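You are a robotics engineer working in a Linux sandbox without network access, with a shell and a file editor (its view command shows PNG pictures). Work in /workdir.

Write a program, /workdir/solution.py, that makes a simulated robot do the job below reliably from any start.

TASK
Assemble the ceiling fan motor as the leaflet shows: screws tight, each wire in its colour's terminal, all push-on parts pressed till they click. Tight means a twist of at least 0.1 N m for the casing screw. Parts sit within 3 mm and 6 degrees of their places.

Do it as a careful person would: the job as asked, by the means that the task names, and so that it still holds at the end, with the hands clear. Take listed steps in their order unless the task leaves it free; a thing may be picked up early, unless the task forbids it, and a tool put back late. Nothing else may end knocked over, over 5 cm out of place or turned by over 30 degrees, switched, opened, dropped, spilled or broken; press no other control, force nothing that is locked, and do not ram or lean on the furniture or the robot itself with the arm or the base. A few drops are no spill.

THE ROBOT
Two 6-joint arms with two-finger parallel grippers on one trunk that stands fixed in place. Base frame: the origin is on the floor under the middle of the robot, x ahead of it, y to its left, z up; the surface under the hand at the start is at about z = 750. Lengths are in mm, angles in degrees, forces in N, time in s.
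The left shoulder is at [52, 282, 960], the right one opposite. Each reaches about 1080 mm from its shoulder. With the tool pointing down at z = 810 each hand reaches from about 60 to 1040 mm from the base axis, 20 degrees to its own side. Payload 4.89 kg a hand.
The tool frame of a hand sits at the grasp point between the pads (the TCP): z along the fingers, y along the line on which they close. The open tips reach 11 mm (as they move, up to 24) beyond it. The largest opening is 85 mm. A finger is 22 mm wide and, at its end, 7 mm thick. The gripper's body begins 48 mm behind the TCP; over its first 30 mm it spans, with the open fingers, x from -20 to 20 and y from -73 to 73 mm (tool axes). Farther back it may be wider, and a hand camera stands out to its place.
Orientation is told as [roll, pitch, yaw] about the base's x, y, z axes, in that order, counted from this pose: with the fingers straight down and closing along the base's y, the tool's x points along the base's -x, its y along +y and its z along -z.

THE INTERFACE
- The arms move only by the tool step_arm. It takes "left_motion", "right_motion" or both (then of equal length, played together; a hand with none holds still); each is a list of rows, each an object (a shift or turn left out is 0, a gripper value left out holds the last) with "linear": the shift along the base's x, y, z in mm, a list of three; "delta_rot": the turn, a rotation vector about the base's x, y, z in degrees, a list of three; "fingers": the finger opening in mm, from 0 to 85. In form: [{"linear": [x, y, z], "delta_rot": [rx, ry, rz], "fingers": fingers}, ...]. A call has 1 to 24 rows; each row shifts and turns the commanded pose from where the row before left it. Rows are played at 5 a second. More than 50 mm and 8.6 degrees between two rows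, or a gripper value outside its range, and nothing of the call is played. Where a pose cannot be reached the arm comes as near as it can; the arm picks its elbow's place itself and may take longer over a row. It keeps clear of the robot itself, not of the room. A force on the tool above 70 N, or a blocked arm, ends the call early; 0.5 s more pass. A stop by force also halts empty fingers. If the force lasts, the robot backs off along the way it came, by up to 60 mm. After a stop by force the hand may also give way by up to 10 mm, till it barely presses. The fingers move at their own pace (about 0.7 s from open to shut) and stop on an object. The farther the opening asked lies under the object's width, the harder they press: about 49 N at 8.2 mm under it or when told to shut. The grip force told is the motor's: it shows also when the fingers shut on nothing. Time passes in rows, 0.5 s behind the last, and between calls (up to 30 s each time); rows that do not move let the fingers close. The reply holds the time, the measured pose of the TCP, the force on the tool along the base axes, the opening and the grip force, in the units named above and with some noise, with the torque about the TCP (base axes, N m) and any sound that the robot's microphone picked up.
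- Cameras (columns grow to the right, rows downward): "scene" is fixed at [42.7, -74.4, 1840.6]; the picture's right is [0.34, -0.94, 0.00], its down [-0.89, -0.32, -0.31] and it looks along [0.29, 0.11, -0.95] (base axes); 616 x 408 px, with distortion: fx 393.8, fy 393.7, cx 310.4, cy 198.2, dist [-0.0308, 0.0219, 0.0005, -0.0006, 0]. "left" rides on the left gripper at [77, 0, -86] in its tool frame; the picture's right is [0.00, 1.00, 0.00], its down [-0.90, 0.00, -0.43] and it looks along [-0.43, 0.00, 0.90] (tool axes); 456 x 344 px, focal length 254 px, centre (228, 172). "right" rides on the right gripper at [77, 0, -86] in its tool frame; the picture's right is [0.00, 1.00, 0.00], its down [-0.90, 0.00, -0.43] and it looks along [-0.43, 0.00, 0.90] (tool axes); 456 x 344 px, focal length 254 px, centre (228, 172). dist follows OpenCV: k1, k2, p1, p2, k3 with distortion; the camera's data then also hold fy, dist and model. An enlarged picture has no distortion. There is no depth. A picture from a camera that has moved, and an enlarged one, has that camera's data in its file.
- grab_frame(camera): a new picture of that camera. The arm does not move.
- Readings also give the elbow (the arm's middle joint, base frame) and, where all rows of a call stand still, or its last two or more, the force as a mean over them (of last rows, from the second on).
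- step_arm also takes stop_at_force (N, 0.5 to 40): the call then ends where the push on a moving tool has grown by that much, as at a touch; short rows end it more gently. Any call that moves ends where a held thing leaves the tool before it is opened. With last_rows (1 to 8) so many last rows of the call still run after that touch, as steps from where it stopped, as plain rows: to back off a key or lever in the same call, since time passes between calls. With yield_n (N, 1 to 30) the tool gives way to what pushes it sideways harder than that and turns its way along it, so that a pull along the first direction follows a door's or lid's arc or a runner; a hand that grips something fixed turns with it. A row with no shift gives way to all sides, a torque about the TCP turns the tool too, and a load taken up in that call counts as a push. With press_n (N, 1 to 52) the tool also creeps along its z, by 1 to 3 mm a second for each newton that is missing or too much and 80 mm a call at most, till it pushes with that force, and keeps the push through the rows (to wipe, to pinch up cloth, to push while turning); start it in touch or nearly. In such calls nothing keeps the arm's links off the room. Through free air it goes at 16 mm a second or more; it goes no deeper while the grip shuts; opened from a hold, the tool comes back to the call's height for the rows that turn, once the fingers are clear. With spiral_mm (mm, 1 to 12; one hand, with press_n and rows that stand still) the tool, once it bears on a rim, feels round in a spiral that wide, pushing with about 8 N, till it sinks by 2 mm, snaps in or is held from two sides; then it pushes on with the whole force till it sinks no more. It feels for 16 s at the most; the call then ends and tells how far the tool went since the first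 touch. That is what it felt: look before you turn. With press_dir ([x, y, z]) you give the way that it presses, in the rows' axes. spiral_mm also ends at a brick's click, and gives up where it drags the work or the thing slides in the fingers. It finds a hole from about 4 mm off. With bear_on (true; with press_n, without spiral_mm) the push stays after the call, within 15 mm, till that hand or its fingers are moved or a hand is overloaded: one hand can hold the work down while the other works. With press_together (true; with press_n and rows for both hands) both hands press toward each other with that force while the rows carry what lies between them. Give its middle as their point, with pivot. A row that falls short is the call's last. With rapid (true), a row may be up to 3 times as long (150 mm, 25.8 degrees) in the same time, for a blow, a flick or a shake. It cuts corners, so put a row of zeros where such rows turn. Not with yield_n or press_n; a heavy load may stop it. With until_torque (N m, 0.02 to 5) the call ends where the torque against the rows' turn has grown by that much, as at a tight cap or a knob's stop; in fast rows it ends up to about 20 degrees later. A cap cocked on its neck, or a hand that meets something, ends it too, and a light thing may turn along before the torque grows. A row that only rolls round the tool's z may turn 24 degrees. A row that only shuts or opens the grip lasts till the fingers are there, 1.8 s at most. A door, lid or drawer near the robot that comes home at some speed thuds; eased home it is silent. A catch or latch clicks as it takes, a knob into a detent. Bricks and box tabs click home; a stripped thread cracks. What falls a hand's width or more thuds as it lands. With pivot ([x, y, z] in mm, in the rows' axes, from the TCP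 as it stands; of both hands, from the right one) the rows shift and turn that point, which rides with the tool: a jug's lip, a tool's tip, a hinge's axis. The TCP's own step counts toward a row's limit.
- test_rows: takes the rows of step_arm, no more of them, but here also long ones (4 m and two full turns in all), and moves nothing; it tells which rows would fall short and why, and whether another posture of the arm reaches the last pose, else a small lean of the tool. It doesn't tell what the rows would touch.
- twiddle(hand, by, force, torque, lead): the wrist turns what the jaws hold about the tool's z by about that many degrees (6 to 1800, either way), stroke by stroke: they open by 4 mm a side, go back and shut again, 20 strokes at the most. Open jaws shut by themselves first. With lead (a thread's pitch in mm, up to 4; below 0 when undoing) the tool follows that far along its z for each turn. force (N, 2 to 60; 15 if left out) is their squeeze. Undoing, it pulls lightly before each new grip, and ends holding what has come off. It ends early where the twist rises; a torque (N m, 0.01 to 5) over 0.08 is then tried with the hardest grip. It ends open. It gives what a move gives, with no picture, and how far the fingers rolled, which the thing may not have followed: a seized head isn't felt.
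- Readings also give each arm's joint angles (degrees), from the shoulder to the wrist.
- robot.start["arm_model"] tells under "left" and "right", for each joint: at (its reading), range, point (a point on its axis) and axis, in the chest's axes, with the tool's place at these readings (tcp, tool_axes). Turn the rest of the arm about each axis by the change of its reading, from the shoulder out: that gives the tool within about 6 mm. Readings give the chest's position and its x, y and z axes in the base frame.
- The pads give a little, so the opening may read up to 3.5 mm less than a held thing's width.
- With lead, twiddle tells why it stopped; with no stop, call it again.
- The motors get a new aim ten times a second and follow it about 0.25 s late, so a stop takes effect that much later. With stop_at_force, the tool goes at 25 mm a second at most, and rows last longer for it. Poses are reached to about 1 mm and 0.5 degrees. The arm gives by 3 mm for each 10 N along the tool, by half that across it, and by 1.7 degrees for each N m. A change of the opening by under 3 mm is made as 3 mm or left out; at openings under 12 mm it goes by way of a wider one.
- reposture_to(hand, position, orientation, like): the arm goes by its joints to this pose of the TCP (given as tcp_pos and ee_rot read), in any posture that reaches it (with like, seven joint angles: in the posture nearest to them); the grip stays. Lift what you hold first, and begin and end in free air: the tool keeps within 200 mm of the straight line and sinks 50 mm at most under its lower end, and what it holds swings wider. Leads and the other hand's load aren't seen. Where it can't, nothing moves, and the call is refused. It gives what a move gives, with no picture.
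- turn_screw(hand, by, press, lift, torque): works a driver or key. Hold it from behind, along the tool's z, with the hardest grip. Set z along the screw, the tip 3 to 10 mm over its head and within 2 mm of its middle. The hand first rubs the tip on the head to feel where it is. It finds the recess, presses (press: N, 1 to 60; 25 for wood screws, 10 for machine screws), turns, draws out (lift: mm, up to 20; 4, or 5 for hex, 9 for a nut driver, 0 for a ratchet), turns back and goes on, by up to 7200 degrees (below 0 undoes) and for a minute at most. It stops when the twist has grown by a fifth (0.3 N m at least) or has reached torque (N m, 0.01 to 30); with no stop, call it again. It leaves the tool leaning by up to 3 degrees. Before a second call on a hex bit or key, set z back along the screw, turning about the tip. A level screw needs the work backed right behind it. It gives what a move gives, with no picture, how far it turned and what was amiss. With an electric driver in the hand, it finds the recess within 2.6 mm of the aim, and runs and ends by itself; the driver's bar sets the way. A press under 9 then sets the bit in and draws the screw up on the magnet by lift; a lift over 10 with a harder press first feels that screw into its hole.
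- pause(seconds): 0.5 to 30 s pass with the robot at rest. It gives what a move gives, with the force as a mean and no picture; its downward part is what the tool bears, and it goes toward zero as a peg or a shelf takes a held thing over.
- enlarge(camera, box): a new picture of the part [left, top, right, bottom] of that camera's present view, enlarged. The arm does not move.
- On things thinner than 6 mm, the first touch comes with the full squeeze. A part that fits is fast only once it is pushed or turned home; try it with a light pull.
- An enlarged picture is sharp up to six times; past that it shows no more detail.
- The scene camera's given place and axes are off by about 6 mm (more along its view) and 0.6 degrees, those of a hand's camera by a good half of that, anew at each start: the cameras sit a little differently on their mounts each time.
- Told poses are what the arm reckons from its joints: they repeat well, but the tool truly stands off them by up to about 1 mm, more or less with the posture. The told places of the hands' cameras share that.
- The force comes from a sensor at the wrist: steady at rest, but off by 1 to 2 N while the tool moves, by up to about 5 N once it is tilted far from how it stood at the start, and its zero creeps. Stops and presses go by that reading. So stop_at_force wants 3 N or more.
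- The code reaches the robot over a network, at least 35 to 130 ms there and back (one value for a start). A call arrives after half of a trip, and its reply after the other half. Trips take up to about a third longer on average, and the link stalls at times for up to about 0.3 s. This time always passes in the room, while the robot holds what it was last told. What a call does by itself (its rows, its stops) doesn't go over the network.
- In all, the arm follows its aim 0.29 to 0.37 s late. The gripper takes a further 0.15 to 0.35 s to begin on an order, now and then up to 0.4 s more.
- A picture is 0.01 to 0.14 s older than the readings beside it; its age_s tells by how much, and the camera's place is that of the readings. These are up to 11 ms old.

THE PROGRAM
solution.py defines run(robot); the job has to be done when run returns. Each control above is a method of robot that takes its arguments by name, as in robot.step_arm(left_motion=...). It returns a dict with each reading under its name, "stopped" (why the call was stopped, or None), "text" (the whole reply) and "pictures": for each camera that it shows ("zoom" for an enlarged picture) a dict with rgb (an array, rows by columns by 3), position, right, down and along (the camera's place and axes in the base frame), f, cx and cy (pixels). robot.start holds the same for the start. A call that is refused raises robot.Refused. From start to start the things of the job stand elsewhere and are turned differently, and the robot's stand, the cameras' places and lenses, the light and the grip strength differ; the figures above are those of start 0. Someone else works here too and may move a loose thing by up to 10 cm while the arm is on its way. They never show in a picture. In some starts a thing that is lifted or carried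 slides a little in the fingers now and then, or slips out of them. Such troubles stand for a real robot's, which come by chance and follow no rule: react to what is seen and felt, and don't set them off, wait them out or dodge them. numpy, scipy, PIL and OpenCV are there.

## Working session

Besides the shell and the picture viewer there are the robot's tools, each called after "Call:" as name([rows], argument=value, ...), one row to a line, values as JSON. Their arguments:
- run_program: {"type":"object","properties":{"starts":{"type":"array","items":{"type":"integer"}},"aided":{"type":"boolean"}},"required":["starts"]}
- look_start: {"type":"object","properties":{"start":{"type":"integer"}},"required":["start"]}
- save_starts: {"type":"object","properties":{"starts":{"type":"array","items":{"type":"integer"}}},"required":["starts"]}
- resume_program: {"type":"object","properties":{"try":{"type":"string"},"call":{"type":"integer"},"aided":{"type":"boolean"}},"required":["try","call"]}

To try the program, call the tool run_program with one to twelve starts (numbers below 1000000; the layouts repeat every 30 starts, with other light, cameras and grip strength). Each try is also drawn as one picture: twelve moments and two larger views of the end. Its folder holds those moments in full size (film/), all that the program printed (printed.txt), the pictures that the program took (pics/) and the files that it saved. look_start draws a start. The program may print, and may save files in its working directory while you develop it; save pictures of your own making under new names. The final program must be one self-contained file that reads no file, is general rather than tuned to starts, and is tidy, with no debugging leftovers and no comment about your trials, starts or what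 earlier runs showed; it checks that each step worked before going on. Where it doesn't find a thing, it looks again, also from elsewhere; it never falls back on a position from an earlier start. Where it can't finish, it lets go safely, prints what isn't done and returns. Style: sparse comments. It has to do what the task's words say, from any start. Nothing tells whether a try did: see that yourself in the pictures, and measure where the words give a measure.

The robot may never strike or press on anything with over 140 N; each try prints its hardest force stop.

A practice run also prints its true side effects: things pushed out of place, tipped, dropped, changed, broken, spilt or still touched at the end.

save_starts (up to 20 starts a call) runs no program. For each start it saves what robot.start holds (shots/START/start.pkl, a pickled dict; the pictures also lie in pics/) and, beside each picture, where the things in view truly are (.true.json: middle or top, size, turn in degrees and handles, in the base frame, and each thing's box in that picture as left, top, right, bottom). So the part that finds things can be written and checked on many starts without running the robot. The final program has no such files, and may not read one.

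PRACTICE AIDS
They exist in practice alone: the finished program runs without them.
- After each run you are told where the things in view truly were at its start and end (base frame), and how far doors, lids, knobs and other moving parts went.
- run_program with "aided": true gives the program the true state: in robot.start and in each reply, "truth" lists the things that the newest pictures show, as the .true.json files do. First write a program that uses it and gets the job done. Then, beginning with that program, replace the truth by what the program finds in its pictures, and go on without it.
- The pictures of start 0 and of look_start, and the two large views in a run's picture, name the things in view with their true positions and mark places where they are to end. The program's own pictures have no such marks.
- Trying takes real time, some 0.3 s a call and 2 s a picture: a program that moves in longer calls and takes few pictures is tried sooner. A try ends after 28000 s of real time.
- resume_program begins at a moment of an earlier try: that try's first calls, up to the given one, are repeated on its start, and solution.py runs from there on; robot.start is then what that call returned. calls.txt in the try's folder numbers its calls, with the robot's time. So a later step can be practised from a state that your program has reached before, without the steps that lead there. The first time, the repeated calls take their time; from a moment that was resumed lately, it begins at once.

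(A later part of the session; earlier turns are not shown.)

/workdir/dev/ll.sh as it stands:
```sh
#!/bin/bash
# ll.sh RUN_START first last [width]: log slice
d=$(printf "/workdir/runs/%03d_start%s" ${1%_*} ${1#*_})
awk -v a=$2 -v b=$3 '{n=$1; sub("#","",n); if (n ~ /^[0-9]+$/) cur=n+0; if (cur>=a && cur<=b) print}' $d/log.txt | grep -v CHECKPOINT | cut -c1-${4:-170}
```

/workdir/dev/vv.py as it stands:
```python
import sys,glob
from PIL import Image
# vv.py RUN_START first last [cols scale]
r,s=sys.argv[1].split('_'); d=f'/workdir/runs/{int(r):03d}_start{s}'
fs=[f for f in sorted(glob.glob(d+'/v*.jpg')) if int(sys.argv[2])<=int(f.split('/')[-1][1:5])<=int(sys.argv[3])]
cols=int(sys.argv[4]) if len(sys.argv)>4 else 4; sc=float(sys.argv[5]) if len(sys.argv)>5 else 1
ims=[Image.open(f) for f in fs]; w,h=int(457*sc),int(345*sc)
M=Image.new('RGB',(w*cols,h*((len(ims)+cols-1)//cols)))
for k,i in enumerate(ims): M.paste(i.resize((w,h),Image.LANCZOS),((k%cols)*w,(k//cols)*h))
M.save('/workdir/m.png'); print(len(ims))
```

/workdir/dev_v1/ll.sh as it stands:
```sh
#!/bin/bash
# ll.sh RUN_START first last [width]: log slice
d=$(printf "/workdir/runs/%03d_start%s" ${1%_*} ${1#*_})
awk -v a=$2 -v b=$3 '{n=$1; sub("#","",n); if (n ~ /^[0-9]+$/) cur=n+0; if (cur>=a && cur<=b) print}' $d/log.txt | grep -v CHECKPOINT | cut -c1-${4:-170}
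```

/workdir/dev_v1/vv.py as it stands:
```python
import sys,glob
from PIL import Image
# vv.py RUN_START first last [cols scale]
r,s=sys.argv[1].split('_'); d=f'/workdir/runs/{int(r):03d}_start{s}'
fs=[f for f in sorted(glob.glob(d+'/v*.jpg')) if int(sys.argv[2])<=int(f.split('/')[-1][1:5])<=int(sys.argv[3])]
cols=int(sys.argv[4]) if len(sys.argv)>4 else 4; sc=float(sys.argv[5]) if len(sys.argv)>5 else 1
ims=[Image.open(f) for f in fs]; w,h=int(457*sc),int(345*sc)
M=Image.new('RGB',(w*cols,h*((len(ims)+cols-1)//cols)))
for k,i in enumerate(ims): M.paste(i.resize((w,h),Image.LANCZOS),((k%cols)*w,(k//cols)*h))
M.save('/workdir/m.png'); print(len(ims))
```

View /workdir/m1.png

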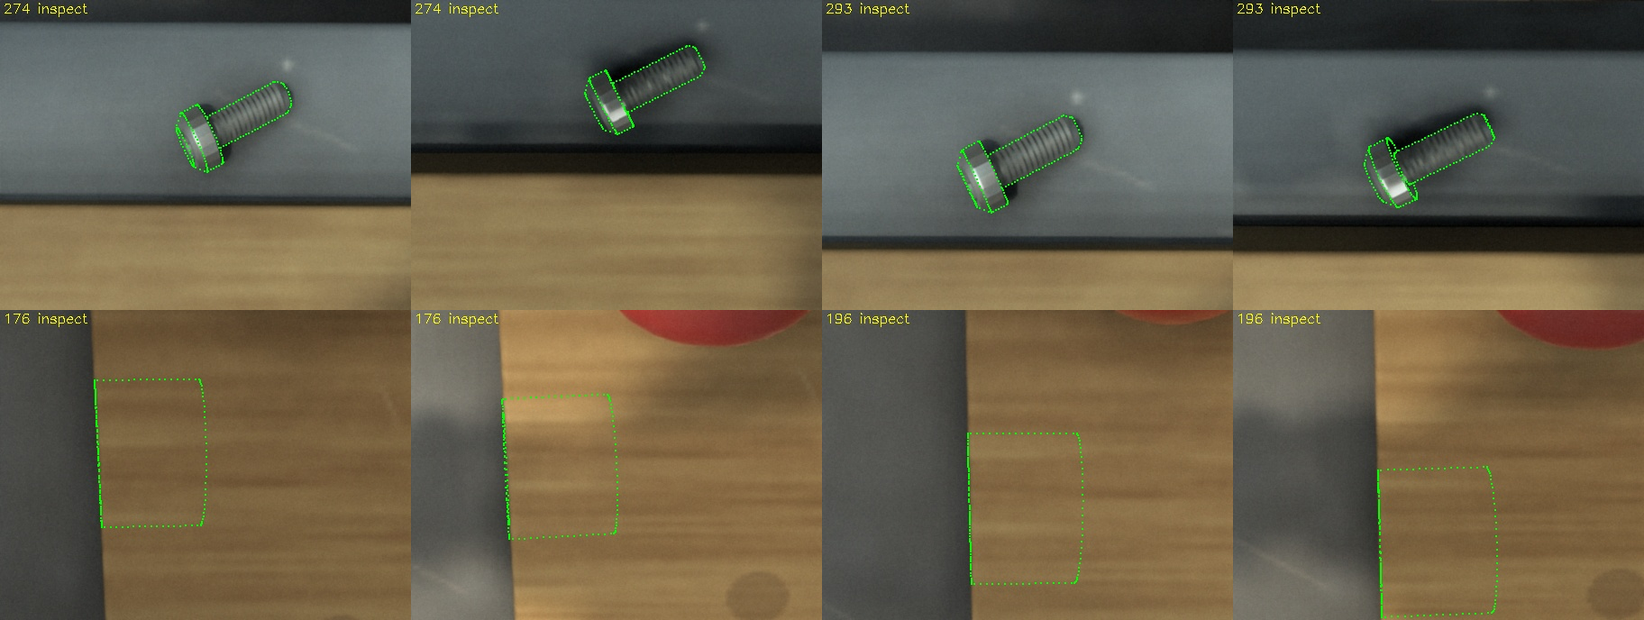

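```bash
cd /workdir && echo 14; dev/ll.sh 32_14 840 849 150 | grep -v " test "; echo 15; dev/ll.sh 32_15 96 200 150 | grep -v " test \|f=85"
```

```text
14
  841 R5  f=85 p[341.5,-400.6,854.3] r[0.0,-0.1,-0.2] F[-0.1,-0.1,0.5] op85.1 g0 
#842 t1918 inspect capacitor right <338.2,-399.5,775.9 t91.1 b151 y147.2> 0.83
#843 t1918 pick capacitor right <346.0,-403.9,792.8 t180.0 b0 y150.8> 27 39 14.51
  844 R1  p[341.5,-400.5,859.6] r[0.0,-0.1,-0.2] F[-0.1,0.3,-0.2] op85.1 g0 
  845 R5  f=39 p[346.4,-403.9,859.4] r[0.0,0.0,-29.2] F[0.1,0.2,0.2] op38.9 g0 
  846 R4  p[346.0,-403.6,822.7] r[0.0,0.0,-29.1] F[-0.4,-0.1,0.1] op38.9 g0 
  847 R2  p[346.1,-403.8,821.6] r[0.0,0.0,-29.1] F[0.4,-0.1,0.3] op38.9 g0 
  848 R15 stop_at_force=4 p[346.9,-403.8,809.7] r[0.2,0.0,-29.1] F[0.1,0.0,1.6] op38.9 g0 TOUCH
  849 R1  p[345.5,-403.3,822.5] r[0.0,0.0,-29.1] F[-0.1,0.1,0.0] op38.9 g0 
#849 t1929 TROUBLE Trouble('a finger met something beside the capacitor')
15
  96 R1  f=0 p[464.3,110.8,819.3] r[0.0,0.0,-0.4] F[-0.1,-0.2,-0.2] op0.0 g32 
  97 R11 stop_at_force=5.0 p[464.4,110.7,802.2] r[0.0,0.0,-0.4] F[-0.1,-0.1,1.1] op0.0 g37 TOUCH
  98 R4 press_n=15 p[464.6,110.9,801.9] r[0.0,-0.1,-0.4] F[-2.9,-2.7,15.9] op0.0 g37 
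  99 R4 press_n=28 p[464.3,110.7,800.8] r[0.0,0.0,-0.4] F[-6.3,-6.3,27.0] op0.0 g37 heard: snap
  100 R4 press_n=2 p[464.3,110.6,800.9] r[0.0,0.0,-0.4] F[0.0,0.3,0.5] op0.0 g32 
#100 t150 thumb 1 0.74 -0.56
  101 R1  p[464.3,110.4,819.3] r[0.0,0.0,-0.4] F[0.1,-0.2,-0.1] op0.0 g32 
#101 t151 STEP 2 rotor
  103 R1  p[464.2,110.3,835.8] r[0.0,0.0,-0.4] F[0.0,0.4,-0.5] op0.0 g32 
#107 t158 measure red bearing <464.0,110.1,778.0 t0.0 b-0 y-0.1> <464.6,110.5,778.0 t0.8 b-82 y-0.1> 0.86
  109 R1  p[466.6,110.6,850.0] r[0.0,-0.1,-0.3] F[0.1,0.1,0.1] op85.1 g0 
#113 t165 inspect rotor right <640.4,-233.2,776.4 t1.9 b24 y-0.0> 0.54
#117 t167 spot rotor (([175.0,-343.0] 0.88) ([226.0,-12.0] 0.21))
#122 t172 inspect rotor right <640.4,-234.1,771.1 t3.5 b119 y0.0> 0.56
#123 t172 pick rotor right <674.4,-293.0,779.4 t176.5 b-61 y-151.3> 12.40 26.40 1.13
  124 R6  f=26 p[673.4,-291.2,803.8] r[-3.5,0.0,29.8] F[-0.4,0.3,0.2] op26.7 g0 
  125 R2  p[673.6,-291.3,802.7] r[-3.5,0.0,29.8] F[-0.1,0.0,0.1] op26.7 g0 
  126 R12 stop_at_force=4 p[675.0,-292.7,778.9] r[-3.5,0.0,30.3] F[0.2,0.3,0.4] op26.7 g0 
  127 R1  f=0 p[675.0,-292.3,779.5] r[-2.5,-0.3,30.3] F[0.6,0.3,2.2] op13.9 g47 
  128 R1  p[675.0,-292.3,779.5] r[-2.5,-0.3,30.3] F[0.5,0.1,2.3] op13.9 g47 
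  129 R5  p[674.5,-292.3,803.6] r[-3.8,-0.2,30.3] F[0.5,0.3,-5.3] op12.5 g46 
  131 R16  p[499.6,51.8,826.8] r[1.2,-0.3,29.9] F[0.4,0.1,-4.7] op12.5 g47 
#132 t187 in hand rotor <0.6,68.4,6.1 t178.9 b110 y-171.0> <-2.8,68.2,2.2 t174.5 b-177 y-24.4> 0.70
  133 R2  p[495.4,49.8,828.6] r[-0.2,-5.4,29.8] F[0.1,0.1,-5.2] op12.5 g46 
  134 R2  p[495.5,49.8,827.9] r[-0.2,-5.3,29.8] F[0.1,0.2,-4.7] op12.5 g47 
  135 R17 stop_at_force=8 p[496.1,50.2,804.0] r[-0.4,-5.5,30.4] F[-0.1,0.1,-4.3] op12.5 g47 TOUCH
#135 t194 insert True 6.55 [496.0,49.9,797.9]
  136 R3 press_n=12 spiral_mm=4 p[501.3,51.8,801.4] r[-0.8,-5.5,30.6] F[-0.8,-14.6,4.1] op12.9 g47 the right tool went since the first touch: [4.9, 1.
  137 R4 press_n=2 p[501.7,52.3,801.5] r[-0.9,-5.7,30.5] F[2.5,-10.3,-2.9] op12.9 g47 
  138 R4 stop_at_force=8 p[501.8,52.5,801.7] r[-0.9,-5.7,30.6] F[1.1,0.4,-2.1] op12.9 g47 TOUCH
#138 t214 spiral 3.67
#138 t214 let go 3.67 0
  139 R1  f=21 p[501.2,53.4,802.0] r[-0.7,-5.7,30.6] F[-1.8,2.1,0.9] op20.8 g0 
  141 R1  p[501.2,52.2,836.5] r[-0.8,-5.7,30.6] F[-0.2,0.2,0.1] op21.1 g0 
#145 t221 measure rotor <464.6,110.5,795.7 t0.0 b-0 y-0.1> <469.6,109.3,795.7 t2.2 b89 y-0.1> 0.47
#145 t221 NOT HOME <469.6,109.3,795.7 t2.2 b89 y-0.1>
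#145 t221 pick rotor right <504.0,50.2,804.1 t180.0 b0 y-150.0> 12.40 20.40 6.00
  146 R6  f=20 p[503.8,51.2,828.1] r[0.3,0.1,29.6] F[-0.4,-0.1,0.5] op20.5 g0 
  147 R2  p[504.2,50.3,827.1] r[-0.4,-0.2,30.1] F[-0.3,-0.3,0.0] op20.5 g0 
  148 R2  p[503.3,50.3,828.0] r[0.3,0.1,30.1] F[0.4,-0.2,-0.3] op20.5 g0 
  149 R13 stop_at_force=4 p[503.7,50.8,811.0] r[-0.3,0.3,30.1] F[0.0,-0.1,0.9] op20.5 g0 TOUCH
  150 R1  p[503.2,50.6,826.9] r[0.1,-0.3,30.1] F[-0.3,0.1,0.0] op20.5 g0 
  152 R1  p[503.4,50.3,837.6] r[0.1,-0.4,30.1] F[0.1,0.1,-0.4] op20.5 g0 
#156 t234 measure red bearing <464.0,110.1,778.0 t0.0 b-0 y-0.1> <465.0,110.6,777.3 t0.9 b144 y-0.1> 0.94
  158 R1  p[466.3,109.7,852.1] r[0.0,0.1,-0.1] F[0.4,0.2,-0.3] op85.1 g0 
#162 t242 inspect rotor right <686.0,74.9,803.1 t1.5 b-176 y-0.0> 0.12
  164 R2  p[651.3,98.6,1043.5] r[0.0,0.0,-0.1] F[0.3,-0.1,-0.2] op85.1 g0 
#168 t248 inspect rotor right <731.2,-20.2,764.8 t2.9 b40 y-0.0> 0.14
  169 R15  p[430.0,-359.6,1439.8] r[0.1,0.0,0.0] F[0.5,0.3,0.3] op85.1 g0 
#174 t261 inspect rotor left <689.8,271.5,789.4 t1.9 b-149 y0.0> 0.15
  183 L11  p[429.7,359.6,1440.1] r[0.1,0.1,-0.1] F[-0.4,0.1,0.0] op85.1 g0 
#191 t273 spot rotor (([225.0,-136.0] 0.26) ([21.0,313.0] 0.23))
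#196 t280 inspect rotor right <694.0,-58.5,772.0 t2.4 b-15 y-0.0> 0.14
  197 R15  p[429.7,-359.1,1439.7] r[-0.2,-0.1,-0.3] F[0.1,-0.2,-0.3] op85.1 g0 
```

```bash
cd /workdir && python3 dev/vv.py 32_15 96 146 4 0.9; cp m.png m1.png; grep "inspect capac" runs/032_start14/log.txt | head -2;  grep "inspect" runs/032_start18/log.txt | tail -22 | cut -c1-100; grep "inspect screw" runs/032_start19/log.txt | head -3
```

```text
9
#842 t1918 inspect capacitor right <338.2,-399.5,775.9 t91.1 b151 y147.2> 0.83
#860 t1942 inspect capacitor right <338.6,-399.5,775.0 t91.3 b151 y147.8> 0.83
#65 t110 inspect red bearing right <264.6,355.1,780.5 t0.1 b-168 y0.0> 0.98
#102 t161 inspect rotor right <474.1,-205.2,783.3 t0.4 b178 y-0.0> 0.92
#132 t200 inspect stator right <244.5,-188.4,787.9 t11.9 b176 y175.2> 0.76
#179 t261 inspect spacer left <413.9,110.6,779.8 t93.4 b90 y90.1> 0.45
#186 t279 inspect spacer right <263.6,354.9,759.9 t2.2 b-178 y0.0> 0.48
#194 t292 inspect spacer right <297.7,-182.5,785.5 t83.8 b104 y104.8> 0.34
#201 t306 inspect spacer left <256.3,95.2,748.5 t0.8 b-158 y-0.0> 0.34
#207 t312 inspect spacer left <256.3,55.0,749.7 t1.8 b-114 y-0.0> 0.35
#245 t349 inspect spacer right <296.1,-183.3,788.9 t95.4 b-71 y-71.0> 0.31
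#251 t360 inspect spacer right <264.9,355.4,754.9 t1.9 b-128 y0.0> 0.50
#259 t377 inspect spacer left <250.2,-7.9,770.4 t92.8 b156 y156.1> 0.39
#267 t395 inspect spacer right <264.8,355.2,755.6 t0.6 b-134 y0.0> 0.47
#274 t412 inspect spacer left <256.1,95.2,748.0 t1.0 b-142 y-0.0> 0.36
#311 t447 inspect spacer left <414.9,110.3,772.4 t85.3 b-89 y-89.4> 0.52
#331 t475 inspect spacer left <422.7,94.9,782.8 t86.4 b-95 y-95.0> 0.59
#342 t487 inspect spacer left <410.5,95.8,792.2 t91.5 b-89 y-88.7> 0.64
#353 t499 inspect spacer left <411.1,95.8,792.0 t91.3 b-87 y-87.2> 0.62
#364 t511 inspect spacer left <415.8,95.5,780.8 t86.2 b-90 y-89.5> 0.62
#375 t524 inspect spacer left <414.4,96.0,788.7 t91.4 b-90 y-89.4> 0.65
#277 t396 inspect screw right <314.0,328.7,764.9 t88.5 b-180 y-179.7> 0.80
#291 t421 inspect screw left <314.1,328.9,764.8 t91.3 b-179 y178.2> 0.83
#303 t439 inspect screw left <314.1,328.9,764.5 t91.4 b-179 y179.3> 0.83
```

View /workdir/m1.png

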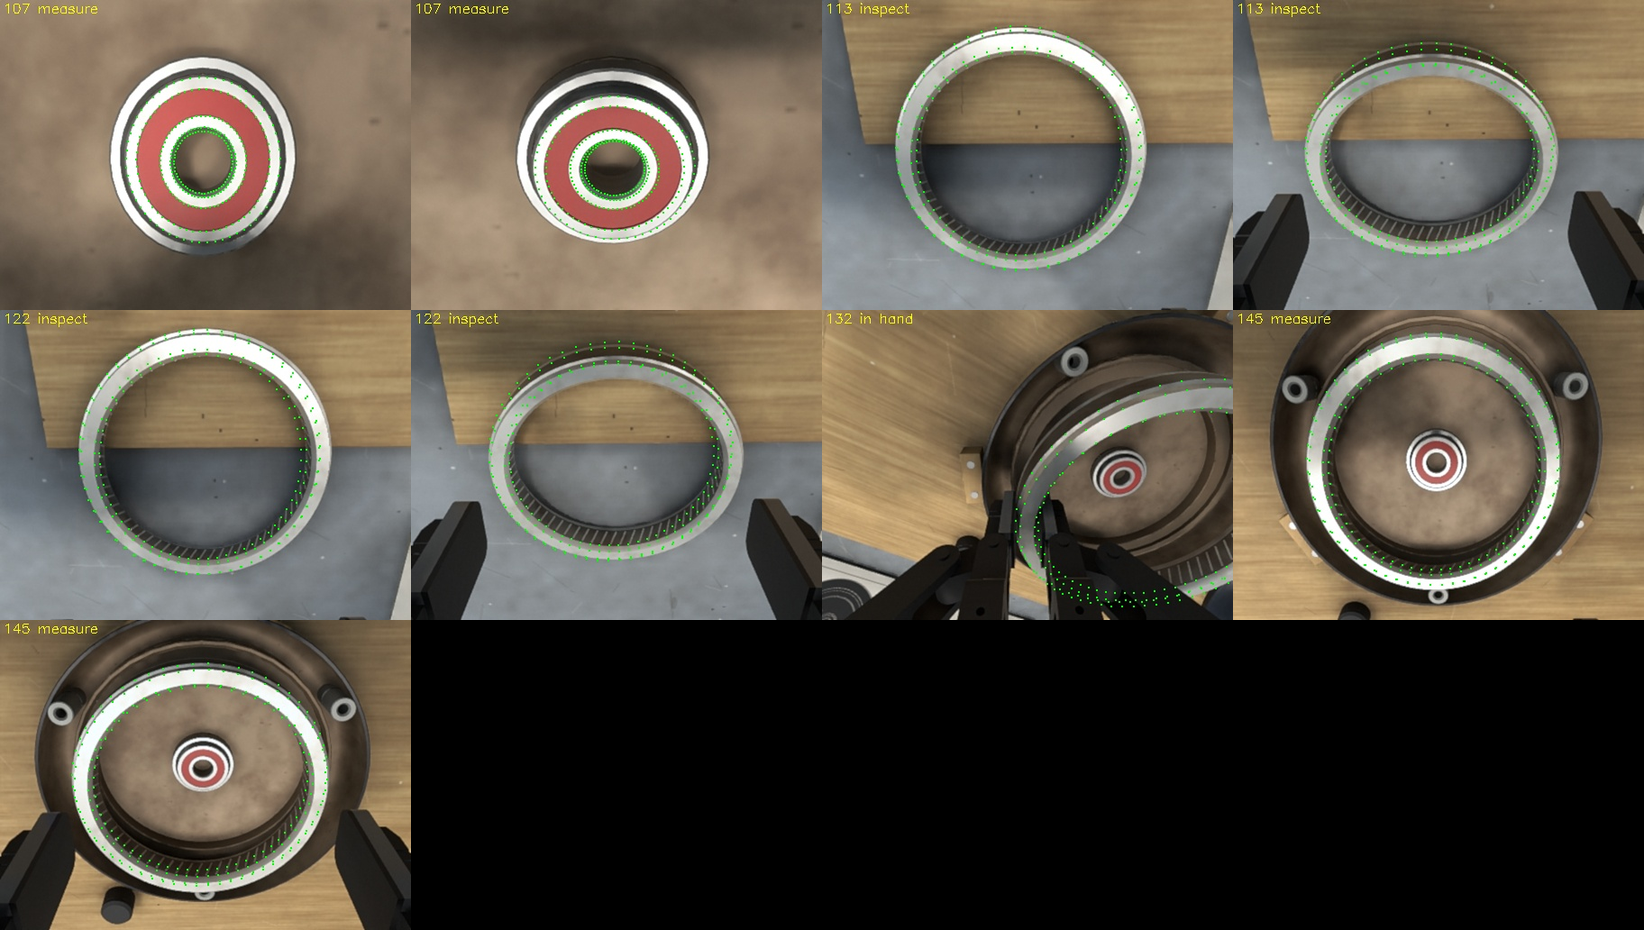

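```bash
cd /workdir && echo 16; dev/ll.sh 32_16 266 396 150 | grep -v " test \|f=85\|[LR][0-9]*  p"; python3 dev/vv.py 32_16 266 396 6 0.6; cp m.png m1.png
```

```text
16
#271 t418 inspect screw right <348.3,-209.8,755.6 t80.8 b-159 y-166.2> 0.76
#272 t418 pick screw right <340.4,-209.8,775.9 t180.0 b0 y-179.9> 16.96 28.96 118.33
  273 R3  f=29 p[340.1,-209.2,795.2] r[-0.1,0.0,0.4] F[0.3,0.1,-0.2] op29.2 g0 
  276 R10 stop_at_force=4 p[342.0,-209.3,775.7] r[0.0,0.0,-0.1] F[0.0,0.2,0.4] op29.2 g0 
  277 R1  f=0 p[341.7,-209.4,775.8] r[0.0,0.0,0.4] F[-0.2,0.3,0.1] op11.3 g47 
  281 R14 stop_at_force=5.0 p[602.6,-215.6,787.7] r[0.0,-0.2,69.6] F[-0.6,0.6,0.7] op11.3 g46 TOUCH
  283 R1  f=19 p[602.6,-215.4,788.7] r[-0.2,0.3,69.6] F[0.0,0.1,0.1] op19.1 g0 
#290 t447 inspect screw right <600.7,-208.3,766.6 t84.3 b-102 y-103.4> 0.74
#291 t447 pick screw right <602.6,-199.0,788.0 t180.0 b0 y-101.7> 5.70 17.70 2.61
  292 R11  f=18 p[602.9,-198.2,804.9] r[0.1,0.1,78.3] F[0.3,0.3,0.3] op17.9 g0 
  293 R11 stop_at_force=4 p[602.9,-198.2,786.6] r[0.2,0.1,78.3] F[-0.4,0.3,0.6] op17.9 g0 TOUCH
  294 R1  f=0 p[602.9,-198.2,786.6] r[0.2,0.1,78.3] F[-0.4,0.4,0.3] op4.4 g44 
#298 t466 in hand screw <9.6,-0.2,20.1 t95.6 b0 y178.6> <9.4,-0.1,20.0 t96.3 b0 y178.6> 0.77
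#298 t466 handover <604.4,-219.1,896.6 t44.4 b90 y88.7> <600.4,-198.7,917.4 t135.6 b-90 y-179.9>
  299 L18  f=23 p[601.1,-183.7,932.5] r[-44.5,0.0,-0.1] F[0.0,3.3,-1.8] op23.2 g0 
  302 L11 stop_at_force=5.0 p[599.7,-199.5,917.4] r[-44.5,0.0,0.4] F[0.7,3.1,-1.4] op23.2 g0 
  303 L1  f=0 p[599.8,-199.3,917.3] r[-44.0,0.0,0.4] F[0.5,4.2,-1.6] op10.8 g47 
  305 R1  f=16 p[605.0,-238.6,906.3] r[-0.1,39.3,-89.8] F[0.3,-2.6,-0.1] op16.1 g0 
#311 t492 in hand screw <-4.4,-0.3,28.6 t179.5 b110 y-51.8> <-5.0,0.6,27.7 t179.1 b-128 y-167.9> 0.81
  313 L22 stop_at_force=8 p[655.8,13.0,824.6] r[-0.6,-0.5,-164.9] F[-1.7,1.8,3.9] op10.3 g47 
#313 t499 insert False 0.02 [655.8,12.6,824.6]
#313 t499 let go 0.02 0
  314 L1  f=18 p[655.8,13.0,823.7] r[-1.1,-0.4,-164.9] F[-0.7,0.3,1.1] op17.9 g0 
#320 t508 measure screw <650.8,11.0,796.9 t0.0 b0 y0.1> <651.0,11.6,799.7 t1.1 b-151 y0.1> 0.60
#320 t508 NOT HOME <651.0,11.6,799.7 t1.1 b-151 y0.1>
#320 t508 pick screw left <654.3,12.3,828.8 t180.0 b0 y15.0> 11 19 6.00
  321 L10  f=19 p[653.8,12.5,853.3] r[0.0,-0.1,-164.9] F[-0.6,-0.1,1.1] op19.1 g0 
  323 L7 stop_at_force=4 p[654.3,12.0,829.1] r[0.0,-0.1,-164.9] F[-0.7,0.3,1.0] op19.1 g0 
  324 L1  f=0 p[654.4,12.0,830.0] r[0.0,-0.1,-165.4] F[-0.9,1.2,3.1] op0.0 g37 
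  326 L1  f=19 p[654.3,12.0,828.9] r[0.0,-0.1,-164.9] F[-0.7,0.4,1.1] op18.9 g0 
#333 t526 measure screw hole <651.4,10.0,792.9 t0.0 b0 y0.1> <651.0,7.8,794.9 t0.8 b-111 y0.1> 0.50
#339 t534 inspect screw left <349.0,158.2,760.6 t84.0 b0 y0.5> 0.28
#343 t539 spot screw (([-219.0,-118.0] 0.40) ([-221.0,-68.0] 0.36) ([-215.0,-7.0] 0.32) ([-208.0,-101.0] 0.29) ([-214.0,-139.0] 0.27))
#350 t554 inspect screw right <342.1,-116.9,755.2 t79.7 b-71 y-70.6> 0.78
#351 t554 pick screw right <339.1,-108.0,776.0 t180.0 b0 y109.1> 5.70 12.50 23.74
  352 R10  f=12 p[339.0,-107.8,800.0] r[0.2,-0.1,-71.1] F[-0.4,0.0,0.0] op12.4 g0 
  355 R12 stop_at_force=4 p[339.2,-107.7,776.4] r[0.1,-0.1,-71.0] F[-1.3,0.4,-0.2] op12.4 g0 TOUCH
  356 R1  f=0 p[339.2,-107.7,776.6] r[0.1,-0.1,-71.0] F[-0.7,0.2,0.4] op4.8 g43 
#360 t575 in hand screw <-9.2,0.3,21.5 t100.2 b180 y0.1> <-9.0,0.3,21.9 t99.6 b180 y0.1> 0.94
#360 t575 handover <605.3,-216.6,895.6 t45.7 b90 y90.1> <601.2,-195.7,916.0 t134.3 b-90 y-179.6>
  361 L18  f=23 p[602.3,-180.0,930.8] r[-45.7,-0.2,0.0] F[0.2,3.7,-1.7] op23.7 g0 
  364 L11 stop_at_force=5.0 p[601.0,-194.7,916.5] r[-45.7,0.3,0.5] F[0.4,3.6,-1.6] op23.7 g0 
  365 L1  f=0 p[601.0,-195.1,916.6] r[-45.6,0.3,0.4] F[0.4,5.6,-1.3] op10.3 g46 
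  367 R1  f=17 p[605.7,-236.1,908.7] r[0.0,-34.7,89.9] F[0.0,-2.1,-0.2] op16.8 g0 
#373 t601 in hand screw <-4.0,-0.4,30.1 t179.9 b116 y-38.3> <-4.3,0.3,29.6 t178.9 b-179 y91.9> 0.84
  376 L23 stop_at_force=8 p[655.7,10.1,846.3] r[0.0,-1.3,-165.1] F[-0.3,0.5,1.2] op10.3 g47 TOUCH
#376 t608 insert True 19.91 [655.5,9.3,826.4]
  377 L3 press_n=12 spiral_mm=4 p[650.9,14.4,844.2] r[0.4,-1.4,-167.3] F[-3.7,-3.6,9.6] op10.3 g47 the left tool went since the first touch: [-4.7, 4.
  378 L4 press_n=2 p[651.0,15.4,844.8] r[0.4,-1.2,-167.3] F[-1.2,-3.6,3.8] op10.3 g47 
  379 L10 stop_at_force=8 p[651.4,15.2,844.7] r[0.2,-1.1,-167.2] F[-0.4,-1.9,2.4] op10.3 g47 TOUCH
#379 t628 spiral 18.30
  380 L3 press_n=12 spiral_mm=4 p[652.9,10.6,844.4] r[-0.7,-1.4,-167.2] F[-0.9,1.4,1.0] op10.3 g46 the left tool went since the first touch: [1.6, -4.
  381 L4 press_n=2 p[652.9,10.7,844.4] r[-0.6,-1.3,-167.2] F[-0.4,1.3,0.6] op10.3 g47 
#381 t636 spiral 18.01
#382 t637 TROUBLE Miss('the screw does not go in')
#390 t653 measure screw hole <651.4,10.0,792.9 t0.0 b0 y0.1> <650.1,6.4,781.5 t0.1 b59 y0.1> 0.50
#390 t653 TROUBLE Miss('the screw hole is not where it should be')
#396 t658 measure screw hole <651.4,10.0,792.9 t0.0 b0 y0.1> <649.5,7.2,783.3 t0.4 b92 y0.1> 0.48
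#396 t658 TROUBLE Miss('the screw hole is not where it should be')
20
```

View /workdir/m1.png

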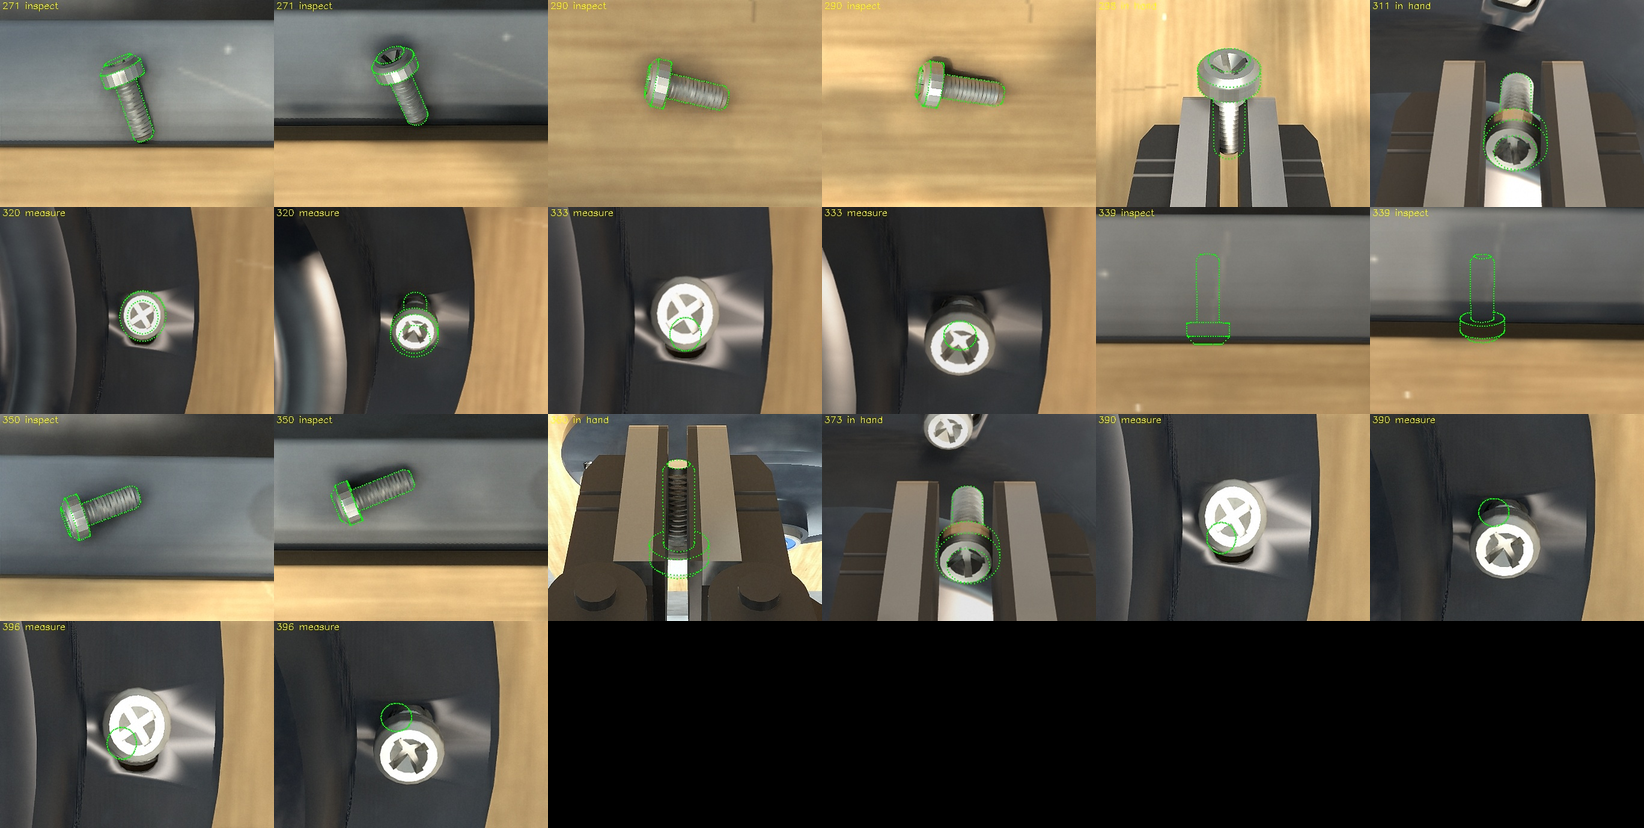

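```bash
cd /workdir && echo 10; dev/ll.sh 32_10 440 580 135 | grep -v " test \|f=85\|until_torque" | tail -95 | awk 'NR>8'
```

```text
10
  529 L13  p[507.8,-42.3,981.0] r[0.0,-0.1,0.2] F[-1.0,0.2,-0.8] op29.6 g43 
  530 L2  p[507.9,-43.3,980.6] r[0.0,-0.1,0.2] F[-0.6,0.0,-1.1] op29.6 g42 
  531 Lturn_screw by=5.0 press=10 lift=4 torque=0.22 p[504.6,-43.3,978.4] r[-0.5,-1.2,-33.5] F[-0.6,-0.1,-1.2]T[-0.02,-0.1,0.02] op29.6
  532 L4 press_n=10 p[505.6,-44.0,976.8] r[-0.4,-1.1,-33.5] F[-1.2,0.8,10.4] op29.6 g42 
#533 t1115 slow 2663.50 0.02 [501.7,-44.4,797.9] True
  534 L3 press_n=10 p[505.0,-45.6,976.9] r[-0.2,-1.1,-48.7] F[-1.9,0.3,10.6] op29.6 g43 
#534 t1116 snug 0.18 24.46
  535 L3 press_n=10 p[505.4,-45.9,976.9] r[-0.3,-1.0,-49.9] F[-1.7,0.2,10.8] op29.6 g42 
#535 t1118 snug 0.21 24.46
  536 L3 press_n=10 p[505.7,-46.2,976.7] r[-0.3,-0.9,-50.6] F[-1.7,0.1,8.4] op29.6 g43 
#536 t1119 snug 0.19 24.46
  537 L3 press_n=10 p[504.8,-46.6,976.6] r[-0.1,-1.0,-51.9] F[-1.4,0.7,8.9] op29.6 g43 
#537 t1120 snug 0.19 24.46
  538 L3 press_n=10 p[504.8,-46.9,976.6] r[0.0,-0.9,-53.1] F[-1.4,0.7,8.5] op29.3 g43 
#538 t1122 snug 0.21 24.46
  539 L3 press_n=10 p[505.0,-46.5,976.6] r[-0.2,-1.0,-54.1] F[-0.9,0.4,8.5] op29.3 g43 
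#539 t1123 snug 0.21 24.46
  540 L3 press_n=10 p[504.5,-46.7,976.6] r[0.0,-1.1,-55.3] F[-0.3,0.7,8.4] op29.3 g43 
#540 t1124 snug 0.20 24.46
  541 L3 press_n=10 p[504.7,-46.4,976.6] r[-0.2,-1.1,-56.2] F[-0.8,-0.1,8.3] op29.3 g43 
#541 t1126 snug 0.23 24.46
  542 L3 press_n=10 p[504.9,-46.8,976.6] r[-0.2,-1.0,-57.3] F[-1.2,0.2,8.6] op29.3 g43 
#542 t1127 snug 0.28 24.46
  543 L3  p[505.1,-47.0,976.6] r[-0.2,-0.9,-56.4] F[-0.9,0.5,8.7] op29.3 g43 
#543 t1128 unwind -0.02
  544 L4 press_n=2 p[504.7,-46.6,976.6] r[-0.2,-1.1,-56.3] F[-0.3,-0.7,3.1] op29.3 g43 
  545 L13 stop_at_force=8 p[504.8,-46.2,1000.3] r[-0.2,-1.0,-56.3] F[0.2,-0.1,-1.0] op29.3 g43 
  546 L3  p[504.7,-46.4,1000.4] r[-0.2,-1.0,-34.2] F[-0.4,0.4,-0.7] op29.3 g42 
#546 t1135 STEP 11 tightening a screw
  547 L6  p[489.0,-38.9,1102.4] r[-0.2,0.0,0.2] F[-1.2,0.4,-1.1] op29.3 g43 
  549 L3  p[489.1,-38.8,1102.5] r[-0.2,0.0,0.1] F[-0.7,0.5,-0.8] op29.3 g42 
  551 L7  p[489.0,-38.9,1102.5] r[-0.1,0.2,110.2] F[-1.0,0.1,-1.1] op29.3 g42 
  553 L12  p[489.5,-39.0,1102.3] r[0.3,-0.2,-110.0] F[-0.6,-0.1,-1.0] op29.3 g43 
  555 R14  p[453.9,-370.5,1073.3] r[-0.1,0.0,0.0] F[-0.1,-0.7,1.2] op85.1 g0 
  556 R9  p[429.7,-359.0,1438.9] r[-0.1,-0.2,0.0] F[-0.1,-1.1,1.6] op85.1 g0 
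#556 t1156 bit [6.4,-1.0,179.0] [7.2,-0.4,178.9] 0.54
  557 L9  p[372.0,28.0,1020.8] r[0.3,0.4,-75.1] F[-0.8,-0.1,-0.8] op29.3 g43 
  559 L21  p[372.2,41.8,1021.0] r[0.0,-0.4,75.0] F[-0.8,0.2,-0.8] op29.3 g43 
#560 t1163 head [370.3,35.1,806.6] <373.6,34.7,806.7 t0.1 b83 y0.0> 0.67
  561 L13  p[381.4,34.3,992.0] r[-0.3,0.0,0.4] F[-0.2,0.4,-0.6] op29.3 g43 
  562 L2  p[380.5,36.4,990.8] r[-0.3,0.0,0.4] F[-0.3,-0.2,-0.4] op29.3 g43 
  563 Lturn_screw by=1930.0 press=10 lift=4 torque=0.22 p[371.5,36.9,985.4] r[0.4,-2.4,-165.9] F[-1.0,0.5,-0.1]T[-0.07,-0.15,0.01] op29
  564 Lturn_screw by=1006.0 press=10 lift=4 torque=0.22 p[373.0,34.7,983.0] r[0.1,-2.5,-146.4] F[-0.1,0.4,-1.5]T[-0.07,-0.01,0.01] op29
  565 Lturn_screw by=99.0 press=10 lift=4 torque=0.22 p[373.5,36.9,979.4] r[-0.5,-2.6,-57.4] F[-0.3,-0.1,-0.9]T[-0.03,-0.03,0.03] op29.
  566 L4 press_n=10 p[374.6,36.0,977.2] r[-0.6,-2.5,-57.4] F[-1.4,0.3,9.9] op29.6 g43 
#567 t1305 slow 1950.20 0.02 [372.8,34.4,798.3] False
#568 t1310 slow 1974.40 0.04 [373.1,34.4,798.0] False
#569 t1315 slow 1998.10 0.05 [372.7,34.7,798.1] False
#570 t1320 slow 2022.50 0.03 [372.6,34.9,798.0] False
#571 t1325 slow 2046.70 0.04 [372.8,35.0,798.0] False
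  572 L4 press_n=2 p[362.3,41.3,976.6] r[2.4,0.9,-177.4] F[-0.5,2.4,2.8] op29.6 g43 
  573 L4 stop_at_force=8 p[361.9,40.7,982.9] r[2.8,0.9,-177.4] F[-0.4,0.3,-1.4] op29.6 g43 
  574 L13 stop_at_force=8 p[361.8,41.3,1007.4] r[2.8,1.0,-177.4] F[-1.0,0.1,-1.1] op29.6 g43 
  575 L9  p[361.7,41.4,1007.8] r[-1.7,-2.6,-34.7] F[-0.8,0.0,-0.9] op29.6 g43 
Traceback (most recent call last):
  File "solution.py", line 1405, in persist
    return step(*arguments)
  File "solution.py", line 1720, in tighten
    self.seat_screw(arm, angle)
    ~~~~~~~~~~~~~~~^^^^^^^^^^^^
  File "solution.py", line 1677, in seat_screw
    arm.roll(272, tip)
    ~~~~~~~~^^^^^^^^^^
  File "solution.py", line 748, in roll
    return self.play(rows + [{}] * 2, **options)
           ~~~~~~~~~^^^^^^^^^^^^^^^^^^^^^^^^^^^^
  File "solution.py", line 718, in play
    return self.link.call("step_arm", **{f"{self.side}_motion": rows}, **options)
           ~~~~~~~~~~~~~~^^^^^^^^^^^^^^^^^^^^^^^^^^^^^^^^^^^^^^^^^^^^^^^^^^^^^^^^
  File "solution.py", line 660, in call
    self.reply = getattr(self.robot, name)(**arguments)
                 ~~~~~~~~~~~~~~~~~~~~~~~~~^^^^^^^^^^^^^
  File "solution.py", line 1832, in f
    r = getattr(s.robot, name)(**k); s.n += 1; s.t = r.get('t', s.t)
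Refused: row 1 steps farther than a row can; nothing moved
#575 t1334 TROUBLE Refused('row 1 steps farther than a row can; nothing moved')
  576 L17  p[453.4,-278.3,960.9] r[-44.9,-0.8,2.4] F[-0.4,0.6,-0.5] op29.6 g43 
#577 t1338 in hand screwdriver <3.1,-0.2,77.0 t177.7 b176 y80.6> <3.7,-0.0,78.2 t178.0 b-179 y89.1> 0.76
#577 t1338 handover <452.8,-333.6,905.5 t44.9 b90 y89.0> <453.0,-333.1,929.8 t140.1 b92 y92.8>
  578 R16  f=39 p[454.8,-363.0,966.6] r[1.1,-39.7,90.5] F[-1.2,0.7,0.2] op39.1 g0 
  579 R2  p[454.8,-362.4,965.0] r[0.4,-40.2,90.8] F[-1.5,1.4,0.0] op39.1 g0 
  580 R2  p[454.8,-363.3,965.8] r[1.1,-39.7,90.4] F[-1.4,0.9,-0.4] op39.1 g0 
```

```bash
cd /workdir && echo 10; dev/ll.sh 32_10 460 514 150 | grep  "turn_screw\|slow\|snug\|bit\|head" | cut -c1-200 | awk '{printf "%s | ", $0} END{print ""}' | sed 's/ t[0-9]* / /g; s/False//g' | cut -c1-2600; grep -o "turned: [0-9.]*.*" runs/032_start1[024]/log.txt | cut -d: -f1,3- | sed 's/runs.032_start//; s/.log.txt//' | tr '\n' ';'; echo; for s in 10 12 14; do echo $s; grep "slow.*True\|snug" runs/032_start$s/log.txt | awk '{printf "%s ", ($3=="slow")?"\n S"$4" ":$4}'; echo; done
```

```text
10
#462 bit [1.8,-0.7,179.1] [2.3,-3.1,179.6] 0.56 | #466 head [500.8,-40.3,806.6] <500.9,-41.4,809.5 t0.0 b171 y0.0> 0.70 |   468 Lturn_screw by=1930.0 press=10 lift=4 torque=0.22 p[500.2,-41.3,984.9] r[0.4,-1.1,-165.1] F[-0.4,0.1,-1.2]T[0.0,-0.07,0.0] op29.3 g43 turned: 96 |   469 Lturn_screw by=966.0 press=10 lift=4 torque=0.22 p[499.0,-41.4,983.1] r[0.3,-0.8,-145.2] F[-0.3,0.1,-0.8]T[0.0,-0.05,0.02] op29.3 g42 turned: 90 |   470 Lturn_screw by=59.0 press=10 lift=4 torque=0.22 p[500.7,-41.5,978.9] r[0.1,-1.1,-16.2] F[-0.2,0.2,-0.5]T[-0.02,-0.15,0.01] op29.3 g43 turned: 57 | #472 slow 1951.60 0.02 [500.1,-44.6,798.1]  | #473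 slow 1975.40 0.02 [499.2,-44.2,798.0]  | #474 slow 1999.50 0.01 [498.5,-43.4,797.9]  | #475 slow 2023.40 0.02 [498.0,-42.8,797.8]  | #476 slow 2047.10 0.03 [497.9,-42.1,797.7]  | #477 slow 2071.00 0.03 [498.4,-41.0,797.8]  | #478 slow 2095.10 0.04 [498.9,-40.5,797.7]  | #484 slow 2118.70 0.01 [500.0,-41.0,800.7]  | #485 slow 2143.00 0.02 [499.7,-41.9,800.7]  | #486 slow 2166.80 0.01 [499.7,-41.3,800.6]  | #487 slow 2191.00 0.02 [500.4,-41.4,800.6]  | #488 slow 2214.60 0.00 [500.7,-41.1,800.5]  | #489 slow 2238.80 0.02 [501.3,-40.7,800.4]  | #490 slow 2262.30 0.02 [501.1,-40.4,800.2]  | #491 slow 2286.40 0.03 [499.4,-37.6,796.3]  | #492 slow 2310.00 0.00 [499.6,-36.8,796.3]  | #493 slow 2333.80 0.02 [500.6,-36.0,796.5]  | #494 slow 2357.80 0.03 [501.9,-34.7,796.4]  | #500 slow 2381.40 0.02 [502.9,-35.4,800.0]  | #501 slow 2405.70 0.01 [503.8,-36.7,800.1]  | #502 slow 2429.70 0.02 [502.0,-34.3,796.0]  | #503 slow 2453.60 0.03 [501.7,-35.7,796.1]  | #504 slow 2477.80 0.02 [500.6,-36.3,796.3]  | #505 slow 2501.70 0.03 [500.4,-35.8,796.2]  | #506 slow 2525.50 0.02 [501.8,-36.1,796.2]  | #507 slow 2549.50 0.02 [500.8,-35.3,796.4]  | #508 slow 2573.30 0.02 [500.8,-34.6,796.4]  | #509 slow 2597.40 0.01 [501.7,-34.8,796.1]  | #510 slow 2621.30 0.01 [502.4,-34.2,796.2]  | #511 slow 2645.20 0.02 [502.6,-34.6,796.2]  | 
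10: 964.0;10: 907.0;10: 57.0;10: 4.0;10: 924.0;10: 907.0;10: 96.0;10: 4.0;10: 844.0;10: 907.0;10: 176.0;12: 541.0;12: 966.0;12: 421.0;12: 835.0;12: 726.0;12: 363.0;12: 745.0;12: 908.0;12: 275.0;14: 918.0;14: 913.0;14: 98.0;14: 4.0;14: 648.0;14: 913.0;14: 365.0;14: 768.0;14: 729.0;14: 431.0;
10

 S2663.50  0.18 0.21 0.19 0.19 0.21 0.21 0.20 0.23 0.28 
 S2085.20  0.15 0.21 0.21 0.24 0.25 0.23 0.28 
 S2237.30  0.20 0.19 0.21 0.21 0.24 0.22 0.32 
12

 S2376.90  0.05 0.28 
 S2230.30  0.14 0.24 0.21 0.21 0.23 0.24 0.25 0.25 0.27 0.25 0.30 
 S2420.70  0.22 0.26 0.24 0.25 0.27 0.27 0.30 
14

 S2665.30  0.15 0.17 0.17 0.18 0.19 0.20 0.22 0.20 0.27 0.23 0.23 0.25 
 S2674.30  0.34 
 S2249.00  0.22 0.24 0.23 0.24 0.26 0.28 
 S2231.80  0.14 0.16 0.19 0.18 0.18 0.18 0.28 
```

```bash
cd /workdir && dev/ll.sh 32_12 585 632 140 | grep -v " test \|f=85" | head -50
```

```text
  585 L22 press_n=10 until_torque=0.22 p[423.5,-113.5,988.0] r[-0.4,0.0,173.7] F[0.0,0.6,9.0] op29.7 g50 
#585 t1543 slow 2335.60 0.05 [422.5,-111.9,802.1] False
  586 L4 press_n=2 p[423.6,-113.2,988.0] r[-0.3,0.0,173.7] F[0.5,0.0,2.7] op29.7 g49 
  587 L4 stop_at_force=8 p[423.6,-113.2,994.4] r[-0.4,0.0,173.7] F[0.5,-0.1,-1.1] op29.7 g49 
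  588 L14  p[422.4,-113.2,993.9] r[0.0,-0.6,85.8] F[1.0,0.1,-0.6] op29.7 g48 
  589 L2  p[421.5,-115.3,993.6] r[0.0,-0.6,85.7] F[0.8,0.0,-0.6] op29.7 g49 
  590 L2  p[422.7,-115.1,992.5] r[0.0,-0.6,85.7] F[0.4,-0.2,-0.6] op29.7 g49 
  591 L6 press_n=10 p[422.6,-115.4,988.0] r[0.1,-0.7,85.7] F[0.0,0.7,8.9] op29.7 g49 
  592 L22 press_n=10 until_torque=0.22 p[422.1,-115.6,985.8] r[0.1,-0.1,61.9] F[-0.5,-0.7,9.4] op29.7 g49 
#592 t1559 slow 2359.50 0.04 [422.6,-114.2,799.9] False
  593 L22 press_n=10 until_torque=0.22 p[421.9,-114.9,985.9] r[-0.1,-0.1,37.9] F[-0.4,-0.6,9.1] op29.7 g49 
#593 t1564 slow 2383.50 0.02 [423.3,-114.4,800.0] False
  594 L22 press_n=10 until_torque=0.22 p[421.8,-114.4,984.7] r[-0.2,-0.1,13.8] F[-0.5,-0.7,9.1] op29.7 g49 
#594 t1570 slow 2407.70 0.10 [423.4,-114.8,798.8] False
  595 L22 press_n=10 until_torque=0.22 p[421.6,-114.6,984.7] r[-0.1,-0.2,0.7] F[0.5,-0.2,1.3] op29.7 g48 stopped in row 12 (left hand): the 
#595 t1575 slow 2420.70 0.02 [423.4,-115.0,798.8] True
  596 L3 press_n=10 p[421.8,-114.7,984.7] r[-0.1,-0.2,0.2] F[0.2,0.6,9.1] op29.7 g49 
#596 t1577 snug 0.22 25.33
  597 L3 press_n=10 p[421.9,-114.8,984.7] r[0.0,-0.2,-1.0] F[0.0,0.7,9.3] op29.7 g49 
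#597 t1578 snug 0.26 25.33
  598 L3 press_n=10 p[422.0,-114.9,984.7] r[0.0,-0.1,-2.1] F[0.1,0.9,9.0] op29.7 g49 
#598 t1580 snug 0.24 25.33
  599 L3 press_n=10 p[422.2,-115.1,984.8] r[0.0,-0.1,-3.2] F[0.2,0.6,9.2] op29.7 g49 
#599 t1581 snug 0.25 25.33
  600 L3 press_n=10 p[422.2,-115.2,984.8] r[0.0,-0.1,-4.2] F[0.2,0.7,9.3] op29.7 g49 
#600 t1582 snug 0.27 25.33
  601 L3 press_n=10 p[422.3,-115.3,984.8] r[0.1,-0.1,-5.3] F[0.2,0.6,9.2] op29.7 g49 
#601 t1584 snug 0.27 25.33
  602 L3 press_n=10 p[422.0,-114.8,984.8] r[-0.1,-0.2,-6.4] F[0.1,0.4,9.0] op29.7 g49 
#602 t1585 snug 0.30 25.33
  603 L3  p[422.1,-115.0,984.8] r[0.0,-0.2,-5.5] F[0.2,0.3,9.1] op29.7 g49 
#603 t1586 unwind 0.01
  604 L4 press_n=2 p[422.1,-115.0,984.8] r[0.0,-0.2,-5.5] F[0.5,-0.2,0.1] op29.7 g49 
  605 L13 stop_at_force=8 p[421.9,-114.8,1009.0] r[-0.1,-0.2,-5.5] F[0.5,-0.2,-0.9] op29.7 g49 
  606 L4  p[421.8,-114.9,1009.2] r[-0.1,-0.1,-43.8] F[0.7,-0.1,-1.0] op29.7 g49 
#606 t1593 STEP 13 putting the screwdriver back
  607 L11  p[491.7,-247.6,998.5] r[-37.3,-3.9,-5.8] F[0.1,-0.1,-0.3] op0.0 g38 stopped in row 8 (left hand): the held thing left the tool; t
  608 L3  p[491.7,-247.6,998.5] r[-37.5,-3.9,-5.8] F[0.4,0.1,-0.3] op0.0 g38 
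#608 t1597 TROUBLE Trouble('the screwdriver slipped out')
  609 L20  p[429.4,360.1,1439.9] r[0.1,-0.2,0.1] F[0.5,-0.3,0.1] op0.0 g38 
#614 t1608 inspect screwdriver right <456.6,-268.8,759.1 t84.8 b-48 y-48.5> 0.06
#618 t1614 spot screwdriver (([-53.0,-178.0] 0.40))
  620 R1  p[545.2,-300.0,1047.0] r[-0.1,13.7,0.1] F[-0.3,0.9,-0.3] op85.3 g0 
#624 t1622 inspect screwdriver right <383.5,-196.3,770.4 t81.2 b133 y129.5> 0.60
#625 t1622 pick screwdriver right <372.8,-184.7,789.8 t180.0 b0 y-47.2> 24.80 36.80 4.86
  626 R18  f=37 p[371.2,-184.9,833.2] r[0.1,-0.1,132.8] F[0.4,0.2,0.5] op37.3 g0 
  627 R2  p[372.2,-185.4,833.2] r[0.1,-0.1,132.7] F[0.1,-0.4,0.2] op37.3 g0 
  628 R22 stop_at_force=4 p[372.4,-185.2,796.5] r[0.0,0.4,132.7] F[0.6,0.3,0.6] op37.3 g0 TOUCH
  629 R1  p[371.2,-184.9,833.1] r[-0.4,-0.3,132.7] F[0.4,0.0,-0.6] op37.3 g0 
#629 t1637 TROUBLE Trouble('a finger met something beside the screwdriver')
```

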